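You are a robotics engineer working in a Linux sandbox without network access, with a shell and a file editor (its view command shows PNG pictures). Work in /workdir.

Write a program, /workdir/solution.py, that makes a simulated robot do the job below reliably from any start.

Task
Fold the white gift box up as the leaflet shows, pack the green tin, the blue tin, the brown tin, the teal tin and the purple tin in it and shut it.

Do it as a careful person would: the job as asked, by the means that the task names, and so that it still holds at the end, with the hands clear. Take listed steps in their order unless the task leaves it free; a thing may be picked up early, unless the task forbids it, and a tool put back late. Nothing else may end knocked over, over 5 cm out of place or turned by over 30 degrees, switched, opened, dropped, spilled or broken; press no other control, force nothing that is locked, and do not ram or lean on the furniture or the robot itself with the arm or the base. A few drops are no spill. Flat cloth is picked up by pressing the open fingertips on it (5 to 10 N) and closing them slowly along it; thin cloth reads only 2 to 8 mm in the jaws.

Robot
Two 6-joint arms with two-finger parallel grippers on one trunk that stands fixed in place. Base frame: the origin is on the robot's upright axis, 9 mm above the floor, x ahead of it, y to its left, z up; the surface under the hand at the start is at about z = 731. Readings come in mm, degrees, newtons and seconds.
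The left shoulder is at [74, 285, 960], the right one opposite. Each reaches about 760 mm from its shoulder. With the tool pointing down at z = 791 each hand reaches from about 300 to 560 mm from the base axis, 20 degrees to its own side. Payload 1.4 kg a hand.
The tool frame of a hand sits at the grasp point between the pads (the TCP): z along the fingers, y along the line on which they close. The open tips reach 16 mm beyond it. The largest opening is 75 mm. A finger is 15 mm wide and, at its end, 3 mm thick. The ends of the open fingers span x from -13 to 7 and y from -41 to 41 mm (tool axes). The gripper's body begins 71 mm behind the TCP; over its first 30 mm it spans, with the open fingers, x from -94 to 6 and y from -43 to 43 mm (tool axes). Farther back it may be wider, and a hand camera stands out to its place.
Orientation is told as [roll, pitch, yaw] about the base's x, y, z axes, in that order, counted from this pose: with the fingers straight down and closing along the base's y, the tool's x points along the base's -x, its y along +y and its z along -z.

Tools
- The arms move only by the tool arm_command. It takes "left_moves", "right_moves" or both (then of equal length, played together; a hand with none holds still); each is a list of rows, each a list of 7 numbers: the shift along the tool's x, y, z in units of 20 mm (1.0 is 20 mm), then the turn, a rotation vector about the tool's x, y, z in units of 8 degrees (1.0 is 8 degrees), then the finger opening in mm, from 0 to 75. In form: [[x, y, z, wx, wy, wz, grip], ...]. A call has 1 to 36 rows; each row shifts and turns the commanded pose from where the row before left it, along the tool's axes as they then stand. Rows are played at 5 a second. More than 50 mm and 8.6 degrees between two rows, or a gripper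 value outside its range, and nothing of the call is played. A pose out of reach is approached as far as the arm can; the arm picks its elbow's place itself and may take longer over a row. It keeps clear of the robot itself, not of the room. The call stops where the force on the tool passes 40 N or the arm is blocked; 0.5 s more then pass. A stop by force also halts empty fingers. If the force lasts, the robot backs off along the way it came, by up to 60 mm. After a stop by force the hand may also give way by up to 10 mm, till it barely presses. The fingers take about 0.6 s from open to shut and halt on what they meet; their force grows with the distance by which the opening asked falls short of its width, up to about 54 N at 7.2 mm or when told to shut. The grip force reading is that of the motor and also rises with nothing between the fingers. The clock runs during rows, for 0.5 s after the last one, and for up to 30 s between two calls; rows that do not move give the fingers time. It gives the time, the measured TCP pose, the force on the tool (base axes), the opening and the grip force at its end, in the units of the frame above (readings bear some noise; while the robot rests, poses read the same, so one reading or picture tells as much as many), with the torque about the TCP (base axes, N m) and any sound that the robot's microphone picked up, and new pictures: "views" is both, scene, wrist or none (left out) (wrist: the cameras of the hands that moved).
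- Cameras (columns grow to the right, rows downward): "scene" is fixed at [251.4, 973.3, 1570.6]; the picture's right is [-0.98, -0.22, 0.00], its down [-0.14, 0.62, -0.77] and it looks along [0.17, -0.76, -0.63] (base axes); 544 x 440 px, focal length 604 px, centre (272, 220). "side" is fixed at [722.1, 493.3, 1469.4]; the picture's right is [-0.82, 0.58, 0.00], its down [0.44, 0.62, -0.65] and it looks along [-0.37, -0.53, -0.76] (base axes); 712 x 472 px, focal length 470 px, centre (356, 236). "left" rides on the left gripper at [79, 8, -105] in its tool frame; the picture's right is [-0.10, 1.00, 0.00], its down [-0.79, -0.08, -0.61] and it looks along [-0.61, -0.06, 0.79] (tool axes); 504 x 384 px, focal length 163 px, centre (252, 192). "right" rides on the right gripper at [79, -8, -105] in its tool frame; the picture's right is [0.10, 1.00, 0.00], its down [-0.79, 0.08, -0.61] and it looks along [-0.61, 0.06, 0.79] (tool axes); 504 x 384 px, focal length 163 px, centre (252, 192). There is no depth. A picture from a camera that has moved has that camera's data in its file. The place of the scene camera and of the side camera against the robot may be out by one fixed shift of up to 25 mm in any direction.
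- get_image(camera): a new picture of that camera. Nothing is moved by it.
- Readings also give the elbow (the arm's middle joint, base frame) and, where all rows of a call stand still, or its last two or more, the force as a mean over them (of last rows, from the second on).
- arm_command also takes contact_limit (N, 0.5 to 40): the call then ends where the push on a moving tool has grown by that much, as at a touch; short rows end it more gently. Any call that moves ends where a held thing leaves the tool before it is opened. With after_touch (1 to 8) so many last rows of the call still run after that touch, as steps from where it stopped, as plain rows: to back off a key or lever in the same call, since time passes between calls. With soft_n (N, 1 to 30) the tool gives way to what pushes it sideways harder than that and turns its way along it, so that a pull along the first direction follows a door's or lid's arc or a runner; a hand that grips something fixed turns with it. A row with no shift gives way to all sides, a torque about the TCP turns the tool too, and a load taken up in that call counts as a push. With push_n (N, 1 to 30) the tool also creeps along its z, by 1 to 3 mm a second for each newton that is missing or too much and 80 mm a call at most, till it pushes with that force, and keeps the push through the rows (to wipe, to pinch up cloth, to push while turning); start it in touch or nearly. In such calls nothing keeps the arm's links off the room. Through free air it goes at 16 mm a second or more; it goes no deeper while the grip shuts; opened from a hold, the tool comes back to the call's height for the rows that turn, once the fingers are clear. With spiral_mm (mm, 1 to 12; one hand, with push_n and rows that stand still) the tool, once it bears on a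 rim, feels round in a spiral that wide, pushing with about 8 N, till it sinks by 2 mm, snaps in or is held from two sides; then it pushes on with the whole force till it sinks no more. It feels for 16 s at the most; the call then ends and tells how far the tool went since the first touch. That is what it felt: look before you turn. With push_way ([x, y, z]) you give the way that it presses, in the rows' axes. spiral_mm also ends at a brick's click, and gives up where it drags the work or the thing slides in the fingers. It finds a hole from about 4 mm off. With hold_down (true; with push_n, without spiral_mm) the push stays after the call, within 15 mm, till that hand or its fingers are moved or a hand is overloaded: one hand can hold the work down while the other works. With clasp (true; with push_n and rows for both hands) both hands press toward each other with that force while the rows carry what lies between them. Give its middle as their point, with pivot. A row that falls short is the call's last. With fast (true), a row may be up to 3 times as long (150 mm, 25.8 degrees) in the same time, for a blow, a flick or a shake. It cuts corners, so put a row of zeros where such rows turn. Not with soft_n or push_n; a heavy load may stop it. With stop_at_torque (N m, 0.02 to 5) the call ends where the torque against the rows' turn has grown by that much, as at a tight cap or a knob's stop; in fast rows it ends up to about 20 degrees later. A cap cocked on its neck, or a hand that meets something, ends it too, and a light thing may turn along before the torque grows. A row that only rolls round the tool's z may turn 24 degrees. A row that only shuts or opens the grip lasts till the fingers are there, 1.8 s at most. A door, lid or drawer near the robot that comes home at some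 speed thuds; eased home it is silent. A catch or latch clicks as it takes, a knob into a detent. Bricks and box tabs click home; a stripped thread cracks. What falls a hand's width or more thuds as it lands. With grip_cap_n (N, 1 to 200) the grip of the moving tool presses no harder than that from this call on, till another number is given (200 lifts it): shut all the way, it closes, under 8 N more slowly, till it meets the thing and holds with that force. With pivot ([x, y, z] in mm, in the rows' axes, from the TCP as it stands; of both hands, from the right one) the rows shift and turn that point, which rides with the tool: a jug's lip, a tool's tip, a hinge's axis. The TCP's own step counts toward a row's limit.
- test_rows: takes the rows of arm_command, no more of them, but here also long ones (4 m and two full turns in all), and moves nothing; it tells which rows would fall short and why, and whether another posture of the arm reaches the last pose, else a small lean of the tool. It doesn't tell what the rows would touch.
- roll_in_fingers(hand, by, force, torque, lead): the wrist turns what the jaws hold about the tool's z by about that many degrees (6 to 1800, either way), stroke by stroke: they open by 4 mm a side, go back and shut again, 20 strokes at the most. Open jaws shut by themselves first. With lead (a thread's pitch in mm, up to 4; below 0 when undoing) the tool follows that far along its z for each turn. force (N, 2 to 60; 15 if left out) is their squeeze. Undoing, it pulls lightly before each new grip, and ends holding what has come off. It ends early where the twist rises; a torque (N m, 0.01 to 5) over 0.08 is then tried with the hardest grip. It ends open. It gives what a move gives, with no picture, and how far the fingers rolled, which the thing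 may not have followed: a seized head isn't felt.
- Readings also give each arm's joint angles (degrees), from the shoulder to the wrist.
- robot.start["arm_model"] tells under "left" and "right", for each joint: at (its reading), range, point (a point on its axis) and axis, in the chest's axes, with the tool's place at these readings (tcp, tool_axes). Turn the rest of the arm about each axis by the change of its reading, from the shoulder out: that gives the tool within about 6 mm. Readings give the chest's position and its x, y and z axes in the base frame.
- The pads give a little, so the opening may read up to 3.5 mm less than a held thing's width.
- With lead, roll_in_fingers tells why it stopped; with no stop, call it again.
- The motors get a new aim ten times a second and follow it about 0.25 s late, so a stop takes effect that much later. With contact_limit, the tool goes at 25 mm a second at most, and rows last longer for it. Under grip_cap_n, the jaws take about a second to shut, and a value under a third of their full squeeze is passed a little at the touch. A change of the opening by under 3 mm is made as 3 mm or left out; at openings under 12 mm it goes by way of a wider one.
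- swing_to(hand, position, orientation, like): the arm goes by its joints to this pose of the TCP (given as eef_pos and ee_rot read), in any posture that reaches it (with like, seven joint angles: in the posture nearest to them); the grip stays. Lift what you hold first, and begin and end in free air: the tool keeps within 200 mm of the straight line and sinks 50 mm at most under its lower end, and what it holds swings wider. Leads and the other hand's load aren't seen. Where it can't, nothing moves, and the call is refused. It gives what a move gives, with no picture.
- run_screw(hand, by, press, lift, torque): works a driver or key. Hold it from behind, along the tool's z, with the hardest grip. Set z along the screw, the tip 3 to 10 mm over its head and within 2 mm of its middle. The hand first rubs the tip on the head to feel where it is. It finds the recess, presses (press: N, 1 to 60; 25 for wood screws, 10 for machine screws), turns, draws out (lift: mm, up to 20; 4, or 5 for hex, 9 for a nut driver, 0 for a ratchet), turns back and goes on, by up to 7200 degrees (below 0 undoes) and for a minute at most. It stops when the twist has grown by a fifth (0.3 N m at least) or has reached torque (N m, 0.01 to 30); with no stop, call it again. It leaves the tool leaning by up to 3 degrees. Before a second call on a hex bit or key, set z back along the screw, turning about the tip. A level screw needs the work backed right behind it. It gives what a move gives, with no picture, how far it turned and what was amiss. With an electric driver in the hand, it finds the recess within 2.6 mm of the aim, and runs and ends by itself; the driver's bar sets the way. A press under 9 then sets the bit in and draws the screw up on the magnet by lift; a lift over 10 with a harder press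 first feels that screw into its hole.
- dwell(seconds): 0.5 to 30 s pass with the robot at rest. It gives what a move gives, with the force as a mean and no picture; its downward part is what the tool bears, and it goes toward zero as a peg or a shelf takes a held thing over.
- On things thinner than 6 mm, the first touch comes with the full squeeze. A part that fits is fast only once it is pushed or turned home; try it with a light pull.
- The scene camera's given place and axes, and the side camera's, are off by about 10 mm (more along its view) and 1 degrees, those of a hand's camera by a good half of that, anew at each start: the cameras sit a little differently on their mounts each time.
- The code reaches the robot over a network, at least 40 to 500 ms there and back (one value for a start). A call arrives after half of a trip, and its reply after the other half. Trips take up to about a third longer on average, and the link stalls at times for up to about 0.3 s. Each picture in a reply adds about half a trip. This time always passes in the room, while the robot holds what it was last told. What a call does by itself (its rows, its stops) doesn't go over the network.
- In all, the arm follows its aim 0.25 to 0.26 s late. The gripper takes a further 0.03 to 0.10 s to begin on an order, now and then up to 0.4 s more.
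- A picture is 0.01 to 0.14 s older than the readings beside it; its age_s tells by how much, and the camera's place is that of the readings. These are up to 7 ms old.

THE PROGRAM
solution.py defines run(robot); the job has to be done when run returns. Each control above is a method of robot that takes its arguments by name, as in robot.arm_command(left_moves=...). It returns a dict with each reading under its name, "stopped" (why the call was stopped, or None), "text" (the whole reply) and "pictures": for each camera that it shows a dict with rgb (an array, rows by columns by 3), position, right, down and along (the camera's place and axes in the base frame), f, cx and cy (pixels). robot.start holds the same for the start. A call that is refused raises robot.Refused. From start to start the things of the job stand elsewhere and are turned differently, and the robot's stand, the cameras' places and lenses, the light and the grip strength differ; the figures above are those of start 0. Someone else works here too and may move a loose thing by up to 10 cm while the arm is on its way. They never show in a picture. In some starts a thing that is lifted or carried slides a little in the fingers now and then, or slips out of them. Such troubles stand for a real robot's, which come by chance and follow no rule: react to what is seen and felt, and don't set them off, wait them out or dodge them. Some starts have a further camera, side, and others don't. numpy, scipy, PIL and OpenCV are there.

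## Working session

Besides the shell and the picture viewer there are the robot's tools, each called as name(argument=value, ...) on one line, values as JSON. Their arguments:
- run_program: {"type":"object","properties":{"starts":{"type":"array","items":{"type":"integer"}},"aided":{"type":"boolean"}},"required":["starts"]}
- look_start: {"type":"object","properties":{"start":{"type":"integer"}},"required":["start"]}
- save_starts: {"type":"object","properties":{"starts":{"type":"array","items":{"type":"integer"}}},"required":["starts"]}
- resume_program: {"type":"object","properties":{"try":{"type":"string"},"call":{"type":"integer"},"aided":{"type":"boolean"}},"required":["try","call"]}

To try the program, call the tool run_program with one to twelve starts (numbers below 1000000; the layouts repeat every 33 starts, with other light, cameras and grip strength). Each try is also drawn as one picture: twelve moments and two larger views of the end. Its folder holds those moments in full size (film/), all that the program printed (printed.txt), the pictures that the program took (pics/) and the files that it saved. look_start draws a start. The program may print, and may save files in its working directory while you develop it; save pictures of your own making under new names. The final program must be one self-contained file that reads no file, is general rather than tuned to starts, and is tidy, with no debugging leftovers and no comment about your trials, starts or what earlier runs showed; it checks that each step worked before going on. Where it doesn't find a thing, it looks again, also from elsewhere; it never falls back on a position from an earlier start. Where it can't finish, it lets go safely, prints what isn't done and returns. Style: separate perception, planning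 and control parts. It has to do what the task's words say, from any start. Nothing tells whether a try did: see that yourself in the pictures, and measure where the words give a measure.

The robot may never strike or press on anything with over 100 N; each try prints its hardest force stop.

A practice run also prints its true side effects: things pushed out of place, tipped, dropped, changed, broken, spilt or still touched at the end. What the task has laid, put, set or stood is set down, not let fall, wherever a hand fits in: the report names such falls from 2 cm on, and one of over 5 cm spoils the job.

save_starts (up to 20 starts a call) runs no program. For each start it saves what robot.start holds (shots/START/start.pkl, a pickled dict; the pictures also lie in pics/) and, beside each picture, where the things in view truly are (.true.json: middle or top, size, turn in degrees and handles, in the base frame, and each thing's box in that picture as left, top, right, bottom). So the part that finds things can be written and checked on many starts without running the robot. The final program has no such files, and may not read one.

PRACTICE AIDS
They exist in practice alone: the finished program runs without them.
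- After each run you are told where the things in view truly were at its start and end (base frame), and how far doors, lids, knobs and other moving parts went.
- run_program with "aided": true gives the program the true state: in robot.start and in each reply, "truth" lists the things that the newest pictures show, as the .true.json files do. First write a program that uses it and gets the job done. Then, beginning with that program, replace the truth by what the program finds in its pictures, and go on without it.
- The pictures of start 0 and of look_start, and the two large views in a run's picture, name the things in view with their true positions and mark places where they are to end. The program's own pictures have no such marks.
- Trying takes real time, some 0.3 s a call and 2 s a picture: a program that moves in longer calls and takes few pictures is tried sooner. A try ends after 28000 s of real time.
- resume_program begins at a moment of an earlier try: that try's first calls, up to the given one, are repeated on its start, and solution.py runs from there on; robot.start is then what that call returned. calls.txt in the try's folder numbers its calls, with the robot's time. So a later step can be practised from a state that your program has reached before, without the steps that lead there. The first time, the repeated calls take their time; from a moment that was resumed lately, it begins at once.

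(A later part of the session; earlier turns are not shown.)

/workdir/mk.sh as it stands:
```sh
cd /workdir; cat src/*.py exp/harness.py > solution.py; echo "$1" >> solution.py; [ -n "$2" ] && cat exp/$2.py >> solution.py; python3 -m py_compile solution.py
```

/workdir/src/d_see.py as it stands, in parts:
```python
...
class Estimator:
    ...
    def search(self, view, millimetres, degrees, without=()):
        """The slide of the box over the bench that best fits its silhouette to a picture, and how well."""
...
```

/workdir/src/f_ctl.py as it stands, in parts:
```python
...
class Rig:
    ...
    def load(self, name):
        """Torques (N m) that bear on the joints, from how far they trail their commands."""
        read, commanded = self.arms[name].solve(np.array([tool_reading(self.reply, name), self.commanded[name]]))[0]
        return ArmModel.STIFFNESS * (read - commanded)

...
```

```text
truly, parts that move: white gift box left side turns from 90 (shut) to 0 (open) degrees: 0 at the start, 0 to 137.6 on the way, 89.5 at the end; white gift box back wall turns from 90 (shut) to 0 (open) degrees: -0 at the start, -0 to 90.6 on the way, 87.2 at the end; white gift box left back ear turns from 90 (shut) to 0 (open) degrees: 0 at the start, -1.4 to 135.6 on the way, 89.3 at the end; white gift box front wall turns from 90 (shut) to 0 (open) degrees: -0 at the start, -0 to 90.7 on the way, 89.4 at the end; white gift box inner wall turns from 90 (shut) to 0 (open) degrees: 0 at the start, 0 to 106.3 on the way, 98.1 at the end; white gift box left front ear turns from 90 (shut) to 0 (open) degrees: 0 at the start, -6.7 to 134.2 on the way, 89.5 at the end; white gift box wall top turns from 90 (shut) to 0 (open) degrees: 0 at the start, -0.1 to 109.4 on the way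, 80.8 at the end; white gift box right side turns from 90 (shut) to 0 (open) degrees: 0 at the start, 0 to 136.9 on the way, 89.5 at the end
                                                                                                                                                                                                                                                                                                                                                                                                                                                                                                                                                                                                                                                                                                                                                                                                                                                                                                                                                                                                                                                                                                                                                                                                                                                                                                                                                                                                                                                                                                                                                                                                                                                                                                                                                                                                                                                                                                                                                                                                                                                                                                                                                                                                                                                                                                                                                  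                                                                                                                                                                                                                                                .

start 317: the program ran to its end; ended at 1969 s after 1111 calls; force stops 2, the hardest at 40 N; side effects: none; picture: runs/126_start317/film.png
truly, at the start (base frame, mm): white gift box middle [362.0, 14.0, 738.0], turned 16.0 degrees; tin middle [401.0, -287.0, 749.0], turned -101.0 degrees; white gift box inside top [361.0, 15.0, 739.0], turned 16.0 degrees; tin middle [213.0, -246.0, 749.0], turned -81.0 degrees; tin middle [290.0, -235.0, 749.0], turned -1.0 degrees; tin middle [598.0, -341.0, 749.0], turned -48.0 degrees; tin middle [499.0, -233.0, 749.0], turned 147.0 degrees; white gift box left side middle [253.0, -18.0, 738.0], turned to 0.0 degrees (shut 90.0, open 0.0); white gift box left back ear middle [220.0, 95.0, 738.0], turned to 0.0 degrees (shut 90.0, open 0.0); white gift box back wall middle [329.0, 127.0, 738.0], turned to -0.0 degrees (shut 90.0, open 0.0); white gift box left front ear middle [287.0, -133.0, 738.0], turned to 0.0 degrees (shut 90.0, open 0.0); white gift box front wall middle [395.0, -100.0, 738.0], turned to -0.0 degrees (shut 90.0, open 0.0); white gift box wall top middle [402.0, -124.0, 738.0], turned to 0.0 degrees (shut 90.0, open 0.0); white gift box right side middle [471.0, 46.0, 738.0], turned to 0.0 degrees (shut 90.0, open 0.0); white gift box left lid wing middle [197.0, 209.0, 738.0], turned to 0.0 degrees (shut 90.0, open 0.0); driftwood stick middle [345.0, -477.0, 745.0], turned -96.0 degrees
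truly, at the end (base frame, mm): white gift box middle [396.0, 38.0, 738.0], turned 3.0 degrees; tin middle [347.0, 87.0, 752.0], turned -101.0 degrees; white gift box inside top [396.0, 39.0, 739.0], turned 3.0 degrees; tin middle [193.0, -214.0, 749.0], turned -86.0 degrees; tin middle [351.0, -11.0, 752.0], turned -1.0 degrees; tin middle [440.0, -3.0, 752.0], turned -88.0 degrees; tin middle [396.0, 40.0, 752.0], turned 147.0 degrees; white gift box lid flap middle [383.0, 274.0, 919.0], turned to 78.9 degrees (shut 90.0, open 0.0); white gift box left lid wing middle [300.0, 211.0, 848.0], turned to 91.9 degrees (shut 90.0, open 0.0); white gift box lid middle [386.0, 226.0, 835.0], turned to 12.4 degrees (shut 90.0, open 0.0); driftwood stick middle [225.0, -470.0, 745.0], turned -101.0 degrees; drag knob middle [340.0, 518.0, 746.0], turned -98.0 degrees; driftwood stick middle [282.0, -493.0, 745.0], turned -100.0 degrees; driftwood stick middle [345.0, -477.0, 745.0], turned -96.0 degrees; new spool middle [439.0, 504.0, 756.0], turned 172.0 degrees; white gift box right lid wing middle [473.0, 220.0, 848.0], turned to 92.4 degrees (shut 90.0, open 0.0)
truly, parts that move: white gift box left side turns from 90 (shut) to 0 (open) degrees: 0 at the start, 0 to 137.5 on the way, 88.7 at the end; white gift box left back ear turns from 90 (shut) to 0 (open) degrees: 0 at the start, -6.4 to 135.4 on the way, 83.8 at the end; white gift box back wall turns from 90 (shut) to 0 (open) degrees: -0 at the start, -0 to 90.6 on the way, 37.9 at the end; white gift box left front ear turns from 90 (shut) to 0 (open) degrees: 0 at the start, -6.4 to 140.4 on the way, 89.5 at the end; white gift box front wall turns from 90 (shut) to 0 (open) degrees: -0 at the start,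 -1 to 90.8 on the way, 89.4 at the end; white gift box wall top turns from 90 (shut) to 0 (open) degrees: 0 at the start, 0 to 115.6 on the way, 80.4 at the end; white gift box right side turns from 90 (shut) to 0 (open) degrees: 0 at the start, 0 to 137.4 on the way, 88.4 at the end; white gift box left lid wing turns from 90 (shut) to 0 (open) degrees: 0 at the start, 0 to 154 on the way, 91.9 at the end
                                                                                                                                                                                                                                                                                                                                                                                                                                                                                                                                                                                                                                                                                                                                                                                                                                                                                                                                                                                                                                                                                                                                                                                                                                                                                                                                                                                                                                                                                                                                                                                                                                                                                                                                                                                                                                                                                                                                                                                                                                                                     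                                                                                                                                                                                                                                                                                                                                                                                                                                                                                                                             .

start 320: the program ran to its end; ended at 2068 s after 1261 calls; force stops 0; side effects: none; picture: runs/126_start320/film.png
truly, at the start (base frame, mm): white gift box middle [328.0, 74.0, 735.0], turned -9.0 degrees; tin middle [213.0, -191.0, 746.0], turned 5.0 degrees; white gift box inside top [328.0, 76.0, 736.0], turned -9.0 degrees; tin middle [414.0, -175.0, 746.0], turned 166.0 degrees; tin middle [335.0, -203.0, 746.0], turned 64.0 degrees; tin middle [486.0, -252.0, 746.0], turned 70.0 degrees; tin middle [506.0, -147.0, 746.0], turned -49.0 degrees; white gift box front wall middle [309.0, -43.0, 735.0], turned to -0.0 degrees (shut 90.0, open 0.0); white gift box left front ear middle [197.0, -27.0, 735.0], turned to -0.0 degrees (shut 90.0, open 0.0); driftwood stick middle [359.0, -371.0, 742.0], turned -97.0 degrees; white gift box wall top middle [305.0, -67.0, 735.0], turned to 0.0 degrees (shut 90.0, open 0.0); white gift box left side middle [216.0, 92.0, 735.0], turned to 0.0 degrees (shut 90.0, open 0.0); white gift box inner wall middle [302.0, -91.0, 735.0], turned to 0.0 degrees (shut 90.0, open 0.0); driftwood stick middle [296.0, -386.0, 742.0], turned -101.0 degrees; driftwood stick middle [413.0, -415.0, 742.0],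 turned -105.0 degrees; driftwood stick middle [239.0, -362.0, 742.0], turned -102.0 degrees
truly, at the end (base frame, mm): white gift box inside top [400.0, -6.0, 736.0], turned 1.0 degrees; driftwood stick middle [296.0, -386.0, 742.0], turned -101.0 degrees; driftwood stick middle [359.0, -371.0, 742.0], turned -97.0 degrees; driftwood stick middle [239.0, -362.0, 742.0], turned -102.0 degrees; driftwood stick middle [413.0, -415.0, 742.0], turned -105.0 degrees; driftwood stick middle [475.0, -405.0, 742.0], turned -98.0 degrees; stone tree base middle [332.0, -574.0, 863.0], turned -99.0 degrees; drag knob middle [371.0, 625.0, 743.0], turned -99.0 degrees; white gift box wall top middle [401.0, -101.0, 778.0], turned to 89.2 degrees (shut 90.0, open 0.0); new spool middle [469.0, 609.0, 753.0], turned 171.0 degrees; white gift box front wall middle [402.0, -104.0, 757.0], turned to 89.3 degrees (shut 90.0, open 0.0); white gift box inner wall middle [401.0, -97.0, 757.0], turned to 89.9 degrees (shut 90.0, open 0.0); leaflet middle [592.0, -616.0, 866.0], turned -99.0 degrees; white gift box back wall middle [399.0, 90.0, 757.0], turned to 88.1 degrees (shut 90.0, open 0.0); driftwood stick middle [357.0, -735.0, 742.0], turned -94.0 degrees; white gift box left side middle [308.0, -9.0, 757.0], turned to 89.4 degrees (shut 90.0, open 0.0)
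truly, parts that move: white gift box front wall turns from 90 (shut) to 0 (open) degrees: -0 at the start, -0 to 90.9 on the way, 89.3 at the end; white gift box left front ear turns from 90 (shut) to 0 (open) degrees: -0 at the start, -3.8 to 138.9 on the way, 89.5 at the end; white gift box wall top turns from 90 (shut) to 0 (open) degrees: 0 at the start, -0.1 to 96.6 on the way, 89.2 at the end; white gift box left side turns from 90 (shut) to 0 (open) degrees: 0 at the start, -0.4 to 136.2 on the way, 89.4 at the end; white gift box inner wall turns from 90 (shut) to 0 (open) degrees: 0 at the start, 0 to 108.8 on the way, 89.9 at the end; white gift box lid turns from 90 (shut) to 0 (open) degrees: 0 at the start, -1.5 to 94 on the way, 94 at the end; white gift box back wall turns from 90 (shut) to 0 (open) degrees: -0 at the start, -0 to 90.6 on the way, 88.1 at the end; white gift box left lid wing turns from 90 (shut) to 0 (open) degrees: 0 at the start, 0 to 149.6 on the way, 88.5 at the end
                                                                                                                                                                                                                                                                                                                                                                                                                                                                                                                                                                                                                                                                                                                                                                                                                                                                                                                                                                                                                                                                                                                                                                                                                                                                                                                                                                                                                                    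                                                                                                                                                                                                                                                                                                                                                                                                                                                                                                                                                                                                                                                                                                                                                                                                                                                                                                                                                                                                                                                                                                                                                              .

start 321: the program ran to its end; ended at 1812 s after 1074 calls; force stops 1, the hardest at 52 N; side effects: none; picture: runs/126_start321/film.png
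truly, at the start (base frame, mm): white gift box middle [386.0, 190.0, 746.0], turned -6.0 degrees; tin middle [285.0, -100.0, 758.0], turned 79.0 degrees; white gift box inside top [386.0, 191.0, 748.0], turned -6.0 degrees; tin middle [528.0, -27.0, 758.0], turned -115.0 degrees; tin middle [389.0, -99.0, 758.0], turned -77.0 degrees; tin middle [540.0, -121.0, 758.0], turned 11.0 degrees; tin middle [654.0, -36.0, 758.0], turned -137.0 degrees; driftwood stick middle [424.0, -294.0, 753.0], turned -87.0 degrees; driftwood stick middle [304.0, -307.0, 753.0], turned -92.0 degrees; driftwood stick middle [364.0, -320.0, 753.0], turned -91.0 degrees; white gift box left front ear middle [261.0, 81.0, 746.0], turned to -0.0 degrees (shut 90.0, open 0.0); driftwood stick middle [484.0, -328.0, 753.0], turned -95.0 degrees; white gift box inner wall middle [369.0, 23.0, 746.0], turned to 0.0 degrees (shut 90.0, open 0.0); white gift box left side middle [274.0, 201.0, 746.0], turned to 0.0 degrees (shut 90.0, open 0.0); white gift box front wall middle [374.0, 72.0, 746.0], turned to -0.0 degrees (shut 90.0, open 0.0); white gift box wall top middle [372.0, 47.0, 746.0], turned to 0.0 degrees (shut 90.0, open 0.0)
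truly, at the end (base frame, mm): white gift box middle [465.0, 82.0, 746.0], turned 9.0 degrees; driftwood stick middle [364.0, -320.0, 753.0], turned -91.0 degrees; driftwood stick middle [304.0, -307.0, 753.0], turned -92.0 degrees; driftwood stick middle [424.0, -294.0, 753.0], turned -87.0 degrees; stone tree base middle [433.0, -499.0, 874.0], turned -89.0 degrees; driftwood stick middle [484.0, -328.0, 753.0], turned -95.0 degrees; white gift box back wall middle [449.0, 179.0, 768.0], turned to 87.6 degrees (shut 90.0, open 0.0); driftwood stick middle [544.0, -307.0, 753.0], turned -88.0 degrees; leaflet middle [668.0, 292.0, 877.0], turned -87.0 degrees; new spool middle [357.0, 690.0, 765.0], turned -179.0 degrees; corroded spool middle [487.0, 692.0, 765.0], turned -179.0 degrees; white gift box lid middle [464.0, 89.0, 786.0], turned to 94.5 degrees (shut 90.0, open 0.0); driftwood stick middle [486.0, -653.0, 753.0], turned -84.0 degrees; drag knob middle [257.0, 688.0, 754.0], turned -89.0 degrees; white gift box left lid wing middle [379.0, 73.0, 769.0], turned to 93.2 degrees (shut 90.0, open 0.0); leaflet middle [696.0, -493.0, 877.0], turned -89.0 degrees
truly, parts that move: white gift box left front ear turns from 90 (shut) to 0 (open) degrees: -0 at the start, -6.7 to 141.3 on the way, 89.5 at the end; white gift box inner wall turns from 90 (shut) to 0 (open) degrees: 0 at the start, -0.1 to 108.6 on the way, 96.7 at the end; white gift box left side turns from 90 (shut) to 0 (open) degrees: 0 at the start, 0 to 137.6 on the way, 89.6 at the end; white gift box front wall turns from 90 (shut) to 0 (open) degrees: -0 at the start, -0.1 to 90.7 on the way, 89.4 at the end; white gift box wall top turns from 90 (shut) to 0 (open) degrees: 0 at the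 start, 0 to 117.7 on the way, 82.3 at the end; white gift box lid turns from 90 (shut) to 0 (open) degrees: 0 at the start, -1.5 to 94.5 on the way, 94.5 at the end; white gift box back wall turns from 90 (shut) to 0 (open) degrees: -0 at the start, -0 to 90.6 on the way, 87.6 at the end; white gift box left lid wing turns from 90 (shut) to 0 (open) degrees: 0 at the start, 0 to 156.5 on the way, 93.2 at the end
                                                                                                                                                                                                                                                                                                                                                                                                                                                                                                                                                                                                                                                                                                                                                                                                                                                                                                                                                                                                                                                                                                                                                                                                                                                                                                                                                                                                                                                                                                                                                                                                                                                                                                                                                                                                                                                                                                                                                                                                                                                               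                                                                                                                                                                                                                                                                                                                                                                                                                                                                                                                                   .

start 322: the program ran to its end; ended at 1932 s after 1107 calls; force stops 0; side effects: none; picture: runs/126_start322/film.png
truly, at the start (base frame, mm): white gift box middle [487.0, 22.0, 747.0], turned -2.0 degrees; tin middle [337.0, -190.0, 758.0], turned 140.0 degrees; white gift box inside top [487.0, 23.0, 748.0], turned -2.0 degrees; tin middle [285.0, -89.0, 758.0], turned -124.0 degrees; tin middle [594.0, -215.0, 758.0], turned 119.0 degrees; tin middle [739.0, -100.0, 758.0], turned -51.0 degrees; tin middle [686.0, -282.0, 758.0], turned -92.0 degrees; white gift box left side middle [374.0, 25.0, 747.0], turned to 0.0 degrees (shut 90.0, open 0.0); white gift box left front ear middle [371.0, -95.0, 747.0], turned to -0.0 degrees (shut 90.0, open 0.0); driftwood stick middle [333.0, -360.0, 754.0], turned -101.0 degrees; white gift box left back ear middle [378.0, 142.0, 747.0], turned to 0.0 degrees (shut 90.0, open 0.0); white gift box inner wall middle [482.0, -146.0, 747.0], turned to 0.0 degrees (shut 90.0, open 0.0); driftwood stick middle [390.0, -384.0, 754.0], turned -100.0 degrees; white gift box wall top middle [483.0, -121.0, 747.0], turned to 0.0 degrees (shut 90.0, open 0.0); driftwood stick middle [453.0,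 -368.0, 754.0], turned -96.0 degrees; white gift box front wall middle [484.0, -97.0, 747.0], turned to -0.0 degrees (shut 90.0, open 0.0)
truly, at the end (base frame, mm): driftwood stick middle [333.0, -360.0, 754.0], turned -101.0 degrees; driftwood stick middle [390.0, -384.0, 754.0], turned -100.0 degrees; driftwood stick middle [453.0, -368.0, 754.0], turned -96.0 degrees; driftwood stick middle [507.0, -411.0, 754.0], turned -104.0 degrees; stone tree base middle [428.0, -572.0, 875.0], turned -98.0 degrees; driftwood stick middle [570.0, -400.0, 754.0], turned -97.0 degrees; drag knob middle [454.0, 628.0, 755.0], turned -98.0 degrees; white gift box wall top middle [407.0, -53.0, 790.0], turned to 84.8 degrees (shut 90.0, open 0.0); white gift box front wall middle [407.0, -57.0, 769.0], turned to 89.3 degrees (shut 90.0, open 0.0); white gift box inner wall middle [407.0, -49.0, 769.0], turned to 94.2 degrees (shut 90.0, open 0.0); new spool middle [553.0, 613.0, 765.0], turned 172.0 degrees
truly, parts that move: white gift box left side turns from 90 (shut) to 0 (open) degrees: 0 at the start, 0 to 136.6 on the way, 89.4 at the end; white gift box left front ear turns from 90 (shut) to 0 (open) degrees: -0 at the start, -4.5 to 143.9 on the way, 89.5 at the end; white gift box left back ear turns from 90 (shut) to 0 (open) degrees: 0 at the start, -4.5 to 140.5 on the way, 89.4 at the end; white gift box inner wall turns from 90 (shut) to 0 (open) degrees: 0 at the start, -0.2 to 107.5 on the way, 94.2 at the end; white gift box wall top turns from 90 (shut) to 0 (open) degrees: 0 at the start, -0.8 to 113.4 on the way, 84.8 at the end; white gift box front wall turns from 90 (shut) to 0 (open) degrees: -0 at the start, -0.2 to 90.8 on the way, 89.3 at the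 end; white gift box lid turns from 90 (shut) to 0 (open) degrees: 0 at the start, -1.7 to 93.8 on the way, 93.8 at the end; white gift box back wall turns from 90 (shut) to 0 (open) degrees: -0 at the start, -0 to 90.6 on the way, 88.2 at the end
                                                                                                                                                                                                                                                                                                                                                                                                                                                                                                                                                                                                                                                                                                                                                                                                                                                                                                                                                                                                                                                                                                                                                                                                                                                                                                                                                                                                                                                                                                                                                                                                                                                                                                                                                                                                                                                                                                                                                                                                                                                                                                                                                                                                                                        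                                                                                                                                                                                                                                                                                                                                                          .

start 324: the program ran to its end; ended at 1689 s after 976 calls; force stops 0; side effects: none; picture: runs/126_start324/film.png
truly, at the start (base frame, mm): white gift box middle [392.0, 181.0, 745.0], turned 9.0 degrees; tin middle [378.0, -111.0, 757.0], turned -101.0 degrees; white gift box inside top [392.0, 183.0, 747.0], turned 9.0 degrees; tin middle [478.0, -60.0, 757.0], turned -135.0 degrees; tin middle [598.0, 41.0, 757.0], turned 18.0 degrees; tin middle [672.0, -25.0, 757.0], turned -31.0 degrees; tin middle [723.0, 113.0, 757.0], turned 88.0 degrees; white gift box left side middle [280.0, 164.0, 745.0], turned to 0.0 degrees (shut 90.0, open 0.0); white gift box front wall middle [410.0, 64.0, 745.0], turned to -0.0 degrees (shut 90.0, open 0.0); white gift box back wall middle [374.0, 298.0, 745.0], turned to -0.0 degrees (shut 90.0, open 0.0); white gift box left back ear middle [263.0, 281.0, 745.0], turned to 0.0 degrees (shut 90.0, open 0.0); white gift box left front ear middle [298.0, 45.0, 745.0], turned to 0.0 degrees (shut 90.0, open 0.0); white gift box wall top middle [413.0, 40.0, 745.0], turned to 0.0 degrees (shut 90.0, open 0.0); white gift box right side middle [504.0, 198.0, 745.0], turned to 0.0 degrees (shut 90.0, open 0.0); white gift box inner wall middle [417.0, 15.0, 745.0], turned to 0.0 degrees (shut 90.0, open 0.0); white gift box right back ear middle [486.0, 314.0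, 745.0], turned to 0.0 degrees (shut 90.0, open 0.0)
truly, at the end (base frame, mm): leaflet middle [611.0, 405.0, 876.0], turned -90.0 degrees; driftwood stick middle [454.0, -248.0, 752.0], turned -81.0 degrees; white gift box back wall middle [393.0, 118.0, 767.0], turned to 87.1 degrees (shut 90.0, open 0.0); driftwood stick middle [516.0, -250.0, 752.0], turned -80.0 degrees; white gift box lid middle [399.0, 28.0, 787.0], turned to 93.8 degrees (shut 90.0, open 0.0); white gift box wall top middle [405.0, -72.0, 789.0], turned to 81.4 degrees (shut 90.0, open 0.0); stone tree base middle [618.0, -411.0, 873.0], turned -78.0 degrees; driftwood stick middle [569.0, -212.0, 752.0], turned -76.0 degrees; white gift box front wall middle [405.0, -76.0, 767.0], turned to 89.4 degrees (shut 90.0, open 0.0); white gift box right lid wing middle [486.0, 31.0, 770.0], turned to 89.8 degrees (shut 90.0, open 0.0); white gift box left lid wing middle [313.0, 20.0, 770.0], turned to 91.5 degrees (shut 90.0, open 0.0); white gift box inner wall middle [405.0, -69.0, 768.0], turned to 97.5 degrees (shut 90.0, open 0.0); white gift box right side middle [491.0, 27.0, 767.0], turned to 89.4 degrees (shut 90.0, open 0.0); white gift box lid flap middle [405.0, -64.0, 768.0], turned to 85.7 degrees (shut 90.0, open 0.0); white gift box left side middle [308.0, 15.0, 767.0], turned to 89.5 degrees (shut 90.0, open 0.0); driftwood stick middle [635.0, -233.0, 752.0], turned -84.0 degrees
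truly, parts that move: white gift box left side turns from 90 (shut) to 0 (open) degrees: 0 at the start, 0 to 139.5 on the way, 89.5 at the end; white gift box front wall turns from 90 (shut) to 0 (open) degrees: -0 at the start, -0.1 to 90.7 on the way, 89.4 at the end; white gift box back wall turns from 90 (shut) to 0 (open) degrees: -0 at the start, -0 to 90.6 on the way, 87.1 at the end; white gift box left back ear turns from 90 (shut) to 0 (open) degrees: 0 at the start, -10.7 to 142.2 on the way, 89.3 at the end; white gift box left front ear turns from 90 (shut) to 0 (open) degrees: 0 at the start, -4.2 to 136.2 on the way, 89.5 at the end; white gift box wall top turns from 90 (shut) to 0 (open) degrees: 0 at the start, 0 to 123.2 on the way, 81.4 at the end; white gift box right side turns from 90 (shut) to 0 (open) degrees: 0 at the start, 0 to 137 on the way, 89.4 at the end; white gift box inner wall turns from 90 (shut) to 0 (open) degrees: 0 at the start, 0 to 109.5 on the way, 97.5 at the end
                                                                                                                                                                                                                                                                                                                                                                                                                                                                                                                                                                                                                                                                                                                                                                                                                                                                                                                                                                                                                                                                                                                                                                                                                                                                                                                                                                                                                             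                                                                                                                                                                                                                                                                                                                                                                                                                                                                                                                                                                                                                                                                                                                                                                                                                                                                                                                                                                                                                                                                                                                                                                     .

start 327: the program ran to its end; ended at 2633 s after 1356 calls; force stops 0; side effects: none; picture: runs/126_start327/film.png
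truly, at the start (base frame, mm): white gift box middle [332.0, 172.0, 746.0], turned 26.0 degrees; tin middle [424.0, -148.0, 757.0], turned -151.0 degrees; white gift box inside top [331.0, 173.0, 747.0], turned 26.0 degrees; tin middle [326.0, -238.0, 757.0], turned -39.0 degrees; tin middle [678.0, 99.0, 757.0], turned -35.0 degrees; tin middle [572.0, -30.0, 757.0], turned 106.0 degrees; tin middle [700.0, 0.0, 757.0], turned -158.0 degrees; white gift box right side middle [433.0, 222.0, 746.0], turned to 0.0 degrees (shut 90.0, open 0.0); white gift box back wall middle [280.0, 278.0, 746.0], turned to -0.0 degrees (shut 90.0, open 0.0); white gift box right back ear middle [381.0, 327.0, 746.0], turned to 0.0 degrees (shut 90.0, open 0.0); white gift box left side middle [230.0, 122.0, 746.0], turned to 0.0 degrees (shut 90.0, open 0.0); white gift box front wall middle [384.0, 66.0, 746.0], turned to -0.0 degrees (shut 90.0, open 0.0); white gift box left front ear middle [283.0, 14.0, 746.0], turned to 0.0 degrees (shut 90.0, open 0.0); white gift box wall top middle [395.0, 43.0, 746.0], turned to 0.0 degrees (shut 90.0, open 0.0); white gift box left back ear middle [179.0, 228.0, 746.0], turned to 0.0 degrees (shut 90.0, open 0.0); white gift box right front ear middle [486.0, 113.0, 746.0], turned to -0.0 degrees (shut 90.0, open 0.0)
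truly, at the end (base frame, mm): driftwood stick middle [419.0, -310.0, 753.0], turned -79.0 degrees; driftwood stick middle [480.0, -310.0, 753.0], turned -78.0 degrees; leaflet middle [623.0, 361.0, 877.0], turned -79.0 degrees; driftwood stick middle [533.0, -272.0, 753.0], turned -74.0 degrees; new spool middle [250.0, 673.0, 764.0], turned -166.0 degrees; white gift box back wall middle [403.0, 127.0, 767.0], turned to 87.2 degrees (shut 90.0, open 0.0); stone tree base middle [587.0, -469.0, 874.0], turned -76.0 degrees; corroded spool middle [376.0, 705.0, 764.0], turned -166.0 degrees; driftwood stick middle [599.0, -291.0, 753.0], turned -82.0 degrees; white gift box wall top middle [409.0, -64.0, 789.0], turned to 83.3 degrees (shut 90.0, open 0.0); drag knob middle [153.0, 649.0, 754.0], turned -76.0 degrees; white gift box front wall middle [409.0, -67.0, 767.0], turned to 89.4 degrees (shut 90.0, open 0.0); white gift box inner wall middle [409.0, -60.0, 768.0], turned to 95.7 degrees (shut 90.0, open 0.0); white gift box lid middle [406.0, 36.0, 785.0], turned to 94.8 degrees (shut 90.0, open 0.0); driftwood stick middle [652.0, -257.0, 753.0], turned -75.0 degrees; white gift box left lid wing middle [320.0, 32.0, 769.0], turned to 92.3 degrees (shut 90.0, open 0.0)
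truly, parts that move: white gift box right side turns from 90 (shut) to 0 (open) degrees: 0 at the start, 0 to 136.5 on the way, 89.5 at the end; white gift box back wall turns from 90 (shut) to 0 (open) degrees: -0 at the start, -0 to 90.6 on the way, 87.2 at the end; white gift box right back ear turns from 90 (shut) to 0 (open) degrees: 0 at the start, -1.4 to 139 on the way, 89.3 at the end; white gift box left side turns from 90 (shut) to 0 (open) degrees: 0 at the start, -0.1 to 142.6 on the way, 89.5 at the end; white gift box front wall turns from 90 (shut) to 0 (open) degrees: -0 at the start, -0 to 90.6 on the way, 89.4 at the end; white gift box left front ear turns from 90 (shut) to 0 (open) degrees: 0 at the start, -16 to 142.9 on the way, 89.5 at the end; white gift box wall top turns from 90 (shut) to 0 (open) degrees: 0 at the start, 0 to 124.9 on the way, 83.3 at the end; white gift box left back ear turns from 90 (shut) to 0 (open) degrees: 0 at the start, -18.9 to 133.8 on the way, 89.3 at the end
                                                                                                                                                                                                                                                                                                                                                                                                                                                                                                                                                                                                                                                                                                                                                                                                                                                                                                                                                                                                                                                                                                                                                                                                                                                                                                                                                                                                                      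                                                                                                                                                                                                                                                                                                                                                                                                                                                                                                                                                                                                                                                                                                                                                                                                                                                                                                                                                                                                                                                                                                                                                                            .
```

```bash
cd /workdir; python3 sm.py 126_start302 9 | fold -w 220; python3 sm.py 126_start267 12 | sed -E 's/the two hands can.t get there together/2H/g' | fold -w 220; python3 sm.py 126_start317 18 | cut -c1-900 | fold -w 220
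```

```text
== 126_start302  9#293 (front38 rim1 inner1) (front52 rim32/26 inner2/10) | 10 11 12#479 (s+88) () () | 13 14 15#630 G[404 28 42] (wing+95) | 16#684 (back30 wing-90/155) (lid14) | 17#758 G[404 27 2] (flap80) | 18 19#960 
(be+81/91 be-82/91 front90/41 back91 lid88/94) END 2058s 495M cpu 244  | 
== 126_start267  12 13#626 G[384 -40 14] (lid4/-1) | 14#682 G[373 -41 10] <2H> (back-0) G[375 -44 10] (lid6) G[365 -23 10] <2H> () G[363 -23 10] <2H> () G[363 -23 10] <2H> () G[363 -23 10] <2H> () G[363 -23 10] <2H> () G
[363 -23 10] <2H> () <the fold doesn't hold> END 2258s 436M cpu 646  | 
== 126_start317  18#767 <right hand would fall short: row 3 (row 3: the arm would mee> <the blue tin isn't where it should be> <the blue tin isn't where it should be> <the blue tin isn't where it should be> <the blue tin
 isn't where it should be> <the blue tin isn't where it should be> <the blue tin isn't where it should be> <the blue tin isn't where it should be> <the blue tin isn't where it should be> <the blue tin isn't where it shou
ld be> <the blue tin isn't where it should be> <the blue tin isn't where it should be> <the blue tin isn't where it should be> <the blue tin isn't where it should be> <right hand would fall short: row 26 (row 26: the arm
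 would m> <the blue tin isn't where it should be> <the blue tin isn't where it should be> <the blue tin isn't where it should be> <the blue tin isn't where it should be> <the blue tin isn't where it should be> <the blue 
tin isn't where it s
```

```bash
cd /workdir && awk '/^10 /,/^14 /' runs/126_start302/printed.txt | cut -c1-200 | sed 's/  */ /g'; awk '/^19 /,0' runs/126_start302/printed.txt | cut -c1-200| sed 's/  */ /g'; sed -n '/^def roll_front/,/^def loosen_lid/p' src/e_strokes.py; cat src/c_box.py | sed -n 5,30p
```

```text
10 bending the wall's top in #395
 l[0 160](20,-0,0) #398 0.5
 r[0 -125](0,32,-15) #405 
 check #428 box[386 47 734 -4] err[4 -1 -3 0] front=24/24 rim=71/66 inner=2/8
11 rolling the front wall over #428
 l[-94 60](-90,30,1) #431 
 !! 460 ['stopped in row 6 (right hand): the held thing left the tool; the commanded pose is now the measured one']
 miss [-0.6 -0.6 10. ]
 r[-50 -164](-0,-0,0) #444 
 check #479 box[392 50 734 -3] err[4 1 -3 0] side+=88/79 side-=87/89 front ear+=82/90 front ear-=80/90 front=90/90 rim=81/70 inner=100/108
12 pressing the tabs home #479
 miss [ 1.6 -1.4 -2. ]
 r[-50 -92](90,-0,0) #482 
 check #499 box[392 49 735 -3] err[4 0 -2 0] side+=88/88 side-=87/88 front ear+=82/90 front ear-=81/90 front=90/90 rim=81/71 inner=99/106
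 l[-92 60](-90,30,1) #502 
 r[-50 -108](-0,-0,0) #517 
 check #542 box[393 50 735 -3] err[4 -0 -2 0] side+=89/88 side-=87/89 front ear+=81/90 front ear-=80/90 front=90/90 rim=81/70 inner=99/108
 miss [-0.8 2.5 -3. ]
 l[-50 -92](-90,-0,0) #545 
 check #566 box[393 50 735 -3] err[4 -0 -2 0] side+=89/88 side-=86/88 front ear+=82/90 front ear-=81/90 front=90/90 rim=81/71 inner=99/106
13 loosening the lid #566
 r[0 35](-30,-0,12) #569 -0.7
 l[0 372](-0,15,-6) #576 0.4
 check #601 box[393 50 734 -3] err[4 -0 -3 0] front ear+=81/90 front ear-=80/90 rim=79/70 lid=7/8
14 raising the back wall #601
19 shutting the lid #960
 l[0 259](0,15,-50) #963 
 miss [0. 1.6 0.3]
 miss [ 0.3 3.7 -0.4]
 miss [0.7 1.7 1.4]
 r[0 4](0,15,-4) #968 
 check #1000 box[411 21 735 2] err[4 0 -2 0] back ear+=81/91 back ear-=82/91 front=90/41 rim=77/62 inner=102/60 back=91/87 lid=88/94
END 2058s 495M cpu 244s calls 1000 views 178 every row is in reach
 
def roll_front(angles):
    """Stand the front wall against a side wall's end with the outer fingertip, and roll the inner wall over the ears
    with the other one. Then clasp the two walls with the inner fingertip leading, which brings the tabs
    over their slots."""
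    def script(x, side):
        def at(gap, lean, push, down=0.0, height=33, front=90, out=0.0):
            top = apply(panel_frames(dict(front=front))["front"], PANELS["rim"].hinge + x * EX)
            pad = turn(EX, -max(front, 90 - HEM_LEAN))
            bent = dict(front=front) if lean > 30 else dict(front=90, rim=90, inner=90)
            return Mark(top + (WALL - height) * pad[:, 1] - out * EY, finger_spot(side, gap, 4), gap,
                        push * pad[:, 2] - down * EZ, swing=turn(EX, lean), angles=bent, stride=8)

        first = min(angles["front"], 70)
        rolling = [at(OPEN, HEM_LEAN, 0, front=first, out=35).but(stride=20, then="settle")]
        rolling += [at(OPEN, HEM_LEAN, 5.5 * share, front=first + share * (90 - first))
                    for share in np.linspace(0, 1, 7)]
        rolling += ending([at(OPEN, HEM_LEAN, 7)] * 2, 1)
        rolling += [at(54, HEM_LEAN, 7), at(54, 40, 6, 3, 29), at(54, 40, 4, 6, 21), at(54, 40, 2, 8, 12).but(then=1)]
        rolling += [at(gap, lean, 2, 9, 11).but(stride=4) for gap, lean in ((49, 33), (43, 26), (35, 19))]
        rolling += [at(27, 12, 1, 7, 11).but(stride=4, then="arrived"), at(24, 4, 0, 3, 11)]
        straddling = [at(50, -10, 0, 0, 55, out=12).but(then="settle"), at(50, -10, 0, 0, 11, out=20)]
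        marks = rolling if angles["front"] < 82 else straddling
        marks += [at(gap, -10, 0, 1, 11, out=6).but(stride=4) for gap in (22, 18, 14, 9, 9)]
        marks += ending([at(9, -10, 0, down, 10, out=6) for down in np.linspace(3, 15, 5)], SET_TIME)
        marks += [at(9, -10, 0, down, 10, out=6) for down in (10, 5)]
        return marks + [at(24, -6, 0, 3, 11, out=7).but(stride=4), at(60, 0, 0, 0, 11, out=25),
                        at(60, 0, 0, 0, 100, out=25).but(stride=20)]

    return hem_options(script, angles)


def press_rim(_):
    """Press the top of the front wall down, with the fingertips lying across it, till the tabs click into the floor."""
    turns, costs = attitudes((-120, -105, -90, -75, -60, 60, 75, 90, 105, 120), [0],
                             cost=lambda facing, *_: cos(facing) ** 2)
    poses = np.concatenate([turn(EY, -lean) @ turns for lean in (0, 12, 24)]), np.r_[costs, costs + 0.3, costs + 0.9]

    def script(x):
        def at(height, force=0.0):
            return Mark((x, -91.5, height), TIPS, 0, force * vec(0, 0.04, -1), stride=4 if height < 50 else 20)

        return ([at(62).but(then="settle")] + ending([at(47, force) for force in (0, 2, 4, 6, 8, 10)], "borne")
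                + ending([at(47, force) for force in np.arange(12, 30.1, 1.5)], 3)
                + [at(47, force) for force in (24, 18, 12, 6, 0)] + [at(100)])

    return [Option(script(x), poses, hover=90) for x in (-50, 0, 50)],


def loosen_lid(_):
# ---------------------------------------------------------------------------

CARD = 3.0
HALF_WIDTH, HALF_DEPTH, WALL = 91.5, 96.5, 43.0
EAR_HINGE, LID_HINGE, FLAP_HINGE, WING_HINGE = 93.3, 139.5, 322.7, 87.7


class Panel:
    """A stiff piece of the blank. Its outline runs anticlockwise as it lies flat;
    the last edge (last corner to first) is the crease that joins it to its parent."""

    def __init__(self, parent, outline, free_edges):
        self.parent = parent
        self.outline = np.array([(x, y, CARD / 2) for x, y in outline])
        self.free_edges = free_edges
        self.hinge = (self.outline[0] + self.outline[-1]) / 2
        self.axis = unit(self.outline[0] - self.outline[-1])

    def mirrored(self, parent):
        last = len(self.outline) - 2
        return Panel(parent, [(-x, y) for x, y, _ in self.outline[::-1]], [last - i for i in self.free_edges])


def both_halves(half):
    return half + [(-x, y) for x, y in half[::-1]]
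```

```bash
cd /workdir && awk '/^18 /,0' runs/126_start317/printed.txt | cut -c1-260 | sed 's/  */ /g' | uniq -c | head -24; grep -n "stopped" runs/126_start3{17,21}/printed.txt | grep -v "held thing" | cut -c1-140
```

```text
      1 18 pack #767
      1  tins gr[402 -295]e8 pu[501 -241]e8 te[602 -352]e12 br[292 -241]e6 bl[213 -250]e4
      1  r[-119 -266](45,-0,0) #770 [-46 -44 3]
      1  brown packed [-46 -44 3] e4
      1  r[-16 -331](-45,-0,0) #796 [-46 48 3]
      1  green packed [-44 49 3] e8
      1  r[87 -276](75,30,0) #822 [0 2 3]
      1  purple packed [1 3 3] e6
      1  r[-200 -273](125,-15,0) #842 [46 -44 3]
      1 packing the blue tin: right hand would fall short: row 3 (row 3: the arm would meet the robot's body; short by 6.0 mm and 0.0 degrees; no clear posture reaches the last pose from here; it does with the tool turned by [-12.0, 10.0, 0.0] degrees about the base a
      1  r[183 -388](-10,30,0) #856 [46 -44 3]
      1  teal packed [43 -43 3] e10
      1  r[-177 -308](28,-12,0) #882 [-219 -233 -0]
     13 packing the blue tin: the blue tin isn't where it should be
      1 packing the blue tin: right hand would fall short: row 26 (row 26: the arm would meet the robot's body; short by 3.0 mm and 0.0 degrees; no clear posture reaches the last pose from here; it does with the tool turned by [2.0, 15.0, 0.0] degrees about the base a
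     11 packing the blue tin: the blue tin isn't where it should be
      1 Not done from packing the blue tin on: it can't be got into the box
      1 END 2065s 483M cpu 297s calls 1111 views 291 every row is in reach
      1  
runs/126_start317/printed.txt:47:   !! 375 ['stopped in row 9 (left hand): the force on the tool passed its limit at 40 N (the readings are 
runs/126_start317/printed.txt:49:raising the front wall: stopped in row 9 (left hand): the force on the tool passed its limit at 40 N (the r
runs/126_start317/printed.txt:54:   !! 420 ['stopped in row 6 (left hand): the force on the tool passed its limit at 40 N (the readings are 
runs/126_start317/printed.txt:56:raising the front wall: stopped in row 6 (left hand): the force on the tool passed its limit at 40 N (the r
runs/126_start321/printed.txt:113:   !! 972 ['stopped in row 4 (left hand): the force on the tool passed its limit at 52 N (the readings are
runs/126_start321/printed.txt:115:packing the purple tin: stopped in row 4 (left hand): the force on the tool passed its limit at 52 N (the 
```

```bash
cd /workdir && python3 - <<'EOF'
import re,glob
for f in sorted(glob.glob('/workdir/runs/*/printed.txt')):
    t=open(f).read();m=re.search(r'\n12 pressing.*?(?=\n13 |\Z)',t,re.S)
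    if m and 'check' in m[0] and f.split('/')[3]>'085':
        pre=re.findall(r'rim=\S+ inner=\S+',t[:m.start()])
        print(f.split('/')[3],pre[-1:],re.findall(r'[rl]\[-?\d+ -92\]\S+|click|rim=\S+ inner=\S+|limit at \d+',m[0]))
import pickle
for n,k,kw,r in pickle.load(open('/workdir/runs/126_start302/calls.pkl','rb')):
    if 444<n<566 and k=='dwell': print(n,r['left_contact_force'],r['right_contact_force'],[(t['name'][15:],t['now']) for t in r.get('truth',[]) if t['name'][15:] in('wall top','inner wall','front wall')])
EOF
python3 - <<'EOF'
import pickle
last=None
for n,k,kw,r in pickle.load(open('/workdir/runs/126_start302/calls.pkl','rb')):
    a=[round(t['now']) for t in r.get('truth',[]) if t['name'][15:]=='front wall']
    if n>566 and a and a!=last: print(n,k,a,end='; ');last=a
EOF
sed -n 33,52p src/c_box.py
```

```text
096_start35 ['rim=82/70 inner=97/108'] ['l[-50 -92](-90,-0,0)', 'rim=82/71 inner=98/107', 'r[-50 -92](90,-0,0)', 'rim=82/71 inner=98/106', 'r[50 -92](-75,-0,0)', 'rim=82/71 inner=97/105', 'r[50 -92](105,-0,0)', 'rim=82/71 inner=97/104', 'l[50 -92](-105,-0,0)', 'rim=82/72 inner=97/101', 'r[-50 -92](-60,-0,0)', 'rim=82/75 inner=97/95', 'r[0 -92](60,-0,0)', 'rim=69/59 inner=50/58', 'click', 'click', 'rim=84/83 inner=99/96']
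096_start37 ['rim=82/70 inner=98/108'] ['r[-50 -92](90,-0,0)', 'rim=82/71 inner=97/106', 'r[0 -92](-75,-0,0)', 'rim=82/71 inner=97/105', 'r[50 -92](105,-0,0)', 'rim=82/71 inner=97/104', 'r[0 -92](60,-0,0)', 'rim=82/71 inner=97/104', 'r[-50 -92](120,-0,0)', 'rim=82/73 inner=97/99', 'l[-50 -92](-90,-0,12)', 'rim=82/76 inner=98/93', 'r[50 -92](-90,-0,0)', 'rim=71/60 inner=44/57', 'rim=70/23 inner=21/69', 'rim=71/34 inner=34/71', 'rim=71/23 inner=22/71', 'rim=71/34 inner=34/71', 'rim=66/34 inner=39/71', 'rim=71/22 inner=22/71', 'limit at 40', 'limit at 40', 'rim=69/31 inner=32/71', 'rim=70/34 inner=33/71']
096_start39 ['rim=82/70 inner=98/107'] ['r[-50 -92](90,-0,0)', 'rim=82/71 inner=98/106', 'l[-50 -92](-90,-0,0)', 'rim=82/71 inner=98/105', 'l[-50 -92](60,-0,0)', 'rim=82/71 inner=99/104', 'r[0 -92](-60,-0,0)', 'rim=82/72 inner=99/101', 'r[0 -92](120,-0,0)', 'rim=80/75 inner=95/95', 'r[50 -92](75,3,-12)', 'rim=81/80 inner=98/88', 'l[-50 -92](-120,-0,0)', 'rim=70/62 inner=49/56', 'rim=69/23 inner=9/69', 'rim=69/24 inner=9/69', 'rim=69/21 inner=31/80', 'rim=68/21 inner=33/80', 'rim=69/22 inner=32/80', 'rim=67/33 inner=50/80', 'rim=64/33 inner=52/80', 'rim=65/22 inner=42/80', 'rim=66/22 inner=31/80']
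096_start40 ['rim=82/79 inner=98/100'] ['click', 'click', 'l[-50 -92](-90,-0,0)', 'rim=82/90 inner=98/89']
098_start47 ['rim=83/85 inner=98/94'] ['r[-50 -92](90,-0,0)', 'rim=83/91 inner=98/88']
103_start127 ['rim=81/77 inner=98/102'] ['click', 'click', 'r[-50 -92](90,-0,0)', 'rim=81/90 inner=98/90']
112_start174 ['rim=80/70 inner=97/108'] ['r[-50 -92](90,-0,0)', 'rim=81/71 inner=97/106', 'click', 'click', 'rim=82/81 inner=97/98']
126_start302 ['rim=81/70 inner=100/108'] ['r[-50 -92](90,-0,0)', 'rim=81/71 inner=99/106', 'rim=81/70 inner=99/108', 'l[-50 -92](-90,-0,0)', 'rim=81/71 inner=99/106']
126_start320 ['rim=82/77 inner=99/102'] ['click', 'click', 'r[-50 -92](90,-0,0)', 'rim=82/89 inner=98/90']
455 [-0.5, 4.1, 22.4] [-1.9, -7.9, 0.7] [('inner wall', 8.4), ('wall top', 59.8), ('front wall', 90.6)]
458 [-0.3, 0.1, 20.4] [-0.8, -0.4, 4.4] [('wall top', 88.9), ('inner wall', 17.3), ('front wall', 82.7)]
465 [-1.0, 0.1, 20.2] [-1.2, -2.5, 12.9] [('inner wall', 110.0), ('front wall', 90.6), ('wall top', 70.1)]
491 [0.1, -0.3, -0.4] [-0.5, -1.5, 30.2] [('wall top', 71.0), ('inner wall', 106.2), ('front wall', 89.5)]
528 [-1.4, -0.4, 18.8] [0.5, 0.6, 14.2] [('inner wall', 109.7), ('front wall', 90.6), ('wall top', 70.4)]
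558 [-1.0, -1.7, 29.0] [2.1, -0.4, -0.2] [('wall top', 71.0), ('inner wall', 106.0), ('front wall', 89.5)]
568 arm_command [90]; 589 arm_command [89]; 624 arm_command [55]; 641 arm_command [54]; 656 arm_command [53]; 667 arm_command [52]; 774 arm_command [51]; 981 arm_command [50]; 983 arm_command [37]; 985 arm_command [38]; 989 arm_command [41];     side = Panel("floor", [(91.5, -93.3), (135, -93.3), (135, 93.3), (91.5, 93.3)], [1])
    front_ear = Panel("side+", [(95.2, -93.3), (95.2, -149.3), (123, -149.3), (133.4, -129.5), (133.4, -93.3)],
                      [0, 1, 2, 3])
    back_ear = Panel("side+", [(133.4, 93.3), (133.4, 124), (123.3, 144), (95.2, 144), (95.2, 93.3)], [0, 1, 2, 3])
    wing = Panel("lid", [(87.7, 145), (102, 152.5), (113, 165), (123.3, 184), (123.3, 304), (87.7, 319)],
                 [0, 1, 2, 3, 4])
    return {
        "floor": Panel(None, both_halves([(91.5, -96.5), (91.5, 96.5)]), []),
        "side+": side, "side-": side.mirrored("floor"),
        "front ear+": front_ear, "front ear-": front_ear.mirrored("side-"),
        "back ear+": back_ear, "back ear-": back_ear.mirrored("side-"),
        "front": Panel("floor", both_halves([(-93.3, -96.5), (-93.3, -139.5)]), [0, 2]),
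        "rim": Panel("front", both_halves([(-89.5, -139.5), (-89.5, -146.3)]), [0, 2]),
        "inner": Panel("rim", both_halves([(-89.5, -146.3), (-87.3, -187), (-68, -187), (-66, -190.3), (-35, -190.3),
                                           (-33, -187)]), [0, 1, 3, 5, 7, 9, 10]),
        "back": Panel("floor", both_halves([(91.5, 96.5), (91.5, 139.5)]), [0, 2]),
        "lid": Panel("back", both_halves([(87.7, 139.5), (87.7, 322.7)]), []),
        "wing+": wing, "wing-": wing.mirrored("lid"),
        "flap": Panel("lid", both_halves([(83, 322.7), (71, 358)]), [0, 1, 2]),
    }
```

```bash
cd /workdir && sed -n '/^def wall_grips/,/^def raise_front/p' src/e_strokes.py; grep -n "def finger_spot" -A6 src/*.py | cut -d- -f3- ; ./mk.sh "RESUME=[('126_start302',11)];STEPS=1;CHECKS=1;FINE=1"
```

```text
def wall_grips(angles):
    """Ways to pinch a side wall, best the one that leans more, stand it upright and bear on the floor.
    The wall's end then stops the front wall."""
    def script(name, y):
        panel, first = PANELS[name], angles[name]

        def at(angle, gap=CARD, down=0.0, above=0.0):
            swing = turn(panel.axis, angle - 90)
            return Mark(panel.hinge + swing @ (0, y, CARD / 2 + above), (4, 0, FINGER_END), gap, -down * EZ,
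                        swing=swing, shut=gap == CARD, angles={name: angle}, stride=20)

        return ([at(first, 45, 0, 14).but(then="settle"), at(first, 28, 0, 9), at(first, 15, 0, 4), at(first, 8)]
                + ending([at(first, 8, 3), at(first, 8, 3), at(first, CARD, 3), at(first, CARD, 3)], "gripped")
                + [at(89, CARD, down) for down in (3, 8, 13, 18)])

    poses = attitudes((-90, 90), (0, 15, 30, 42))
    return [Option(script(name, y), poses, ["floor", name],
                   np.clip((angles[name] - angles[opposite] - 2) / 4, 0, 1.2), hover=85,
                   bends={name: 89}, x=PANELS[name].hinge[0])
            for name, opposite in OPPOSITE.items() for y in (0, 25, 45, 60)]


def hem_options(script, angles):
    """Strokes with the jaws lying across the front wall, each on the side that the other hand grips."""
    options = [Option(script(x, side),
                      attitudes([facing], (0, 10, 20, 32), cost=lambda _, pitch, __: (pitch / 60) ** 2),
                      hover=90, x=x) for x in (-50, -20, 20, 50) for facing, side in ((0, -1), (180, 1))]
    return options, wall_grips(angles), lambda choice, helper: (abs(choice.x - helper.x) / 85) ** 10


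def raise_front(angles):
src/b_arm.py:16:def finger_spot(side, gap, x=0.0, z=FINGER_END):
    """A point on the pad of the finger on the tool's +y (1) or -y (-1) side."""
    return vec(x, side * gap / 2, z)


class ArmModel:
    """Closed-form kinematics and a hull of spheres for one arm."""
```

resume_program(try="126_start302", call=428, aided=true)

```text
start 302: the program ran to its end; ended at 1000 s after 191 calls; force stops 0; side effects: none; picture: runs/127_start302/film.png
truly, at the start (base frame, mm): white gift box middle [378.0, 47.0, 738.0], turned -2.0 degrees; tin middle [264.0, -175.0, 750.0], turned 125.0 degrees; white gift box inside top [378.0, 49.0, 740.0], turned -2.0 degrees; tin middle [385.0, -234.0, 750.0], turned 14.0 degrees; tin middle [685.0, -129.0, 750.0], turned 140.0 degrees; tin middle [490.0, -208.0, 750.0], turned -169.0 degrees; tin middle [610.0, -216.0, 750.0], turned -102.0 degrees; white gift box left side middle [265.0, 51.0, 738.0], turned to 0.0 degrees (shut 90.0, open 0.0); white gift box left back ear middle [269.0, 169.0, 738.0], turned to 0.0 degrees (shut 90.0, open 0.0); white gift box back wall middle [382.0, 166.0, 738.0], turned to -0.0 degrees (shut 90.0, open 0.0); white gift box front wall middle [375.0, -71.0, 738.0], turned to -0.0 degrees (shut 90.0, open 0.0); white gift box left front ear middle [262.0, -69.0, 738.0], turned to 0.0 degrees (shut 90.0, open 0.0); white gift box inner wall middle [373.0, -120.0, 738.0], turned to 0.0 degrees (shut 90.0, open 0.0); white gift box right side middle [491.0, 44.0, 738.0], turned to 0.0 degrees (shut 90.0, open 0.0); white gift box wall top middle [374.0, -96.0, 738.0], turned to 0.0 degrees (shut 90.0, open 0.0); white gift box right back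 ear middle [495.0, 161.0, 738.0], turned to 0.0 degrees (shut 90.0, open 0.0)
truly, at the end (base frame, mm): white gift box middle [386.0, 50.0, 738.0], turned -3.0 degrees; tin middle [264.0, -175.0, 750.0], turned 125.0 degrees; white gift box inside top [386.0, 52.0, 740.0], turned -3.0 degrees; tin middle [385.0, -234.0, 750.0], turned 14.0 degrees; tin middle [685.0, -129.0, 750.0], turned 140.0 degrees; tin middle [490.0, -208.0, 750.0], turned -169.0 degrees; tin middle [610.0, -216.0, 750.0], turned -102.0 degrees; driftwood stick middle [289.0, -392.0, 745.0], turned -97.0 degrees; driftwood stick middle [347.0, -411.0, 745.0], turned -96.0 degrees; white gift box left lid wing middle [295.0, 290.0, 739.0], turned to 1.3 degrees (shut 90.0, open 0.0); driftwood stick middle [409.0, -390.0, 745.0], turned -92.0 degrees; white gift box lid middle [398.0, 281.0, 738.0], turned to 0.1 degrees (shut 90.0, open 0.0); white gift box lid flap middle [404.0, 390.0, 738.0], turned to 0.0 degrees (shut 90.0, open 0.0); driftwood stick middle [467.0, -428.0, 745.0], turned -100.0 degrees; white gift box left back ear middle [323.0, 150.0, 760.0], turned to 81.5 degrees (shut 90.0, open 0.0); white gift box back wall middle [392.0, 168.0, 738.0], turned to -0.1 degrees (shut 90.0, open 0.0)
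truly, parts that move: white gift box left side turns from 90 (shut) to 0 (open) degrees: 0 at the start, 0 to 138.7 on the way, 88.6 at the end; white gift box left back ear turns from 90 (shut) to 0 (open) degrees: 0 at the start, -9.1 to 138 on the way, 81.5 at the end; white gift box back wall turns from 90 (shut) to 0 (open) degrees: -0 at the start, -0.3 to 8.5 on the way, -0.1 at the end; white gift box front wall turns from 90 (shut) to 0 (open) degrees: -0 at the start, -0 to 90.8 on the way, 89.4 at the end; white gift box left front ear turns from 90 (shut) to 0 (open) degrees: 0 at the start, -0.9 to 142.2 on the way, 89.6 at the end; white gift box inner wall turns from 90 (shut) to 0 (open) degrees: 0 at the start, -0.1 to 106.6 on the way, 97.4 at the end; white gift box right side turns from 90 (shut) to 0 (open) degrees: 0 at the start, 0 to 136.3 on the way, 79.3 at the end; white gift box wall top turns from 90 (shut) to 0 (open) degrees: 0 at the start, 0 to 113.5 on the way, 81.5 at the end
                                                                                                                                                                                                                                                                                                                                                                                                                                                                                                                                                                                                                                                                                                                                                                                                                                                                                                                                                                                                                                                                                                                                                                                                                                                                                                                                                                                                                            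                                                                                                                                                                                                                                                                                                                                                                                                                                                                                                                                                                                                                                                                                                                                                                                                                                                                                                                                                                                                                                                                                                                                                                      .
```

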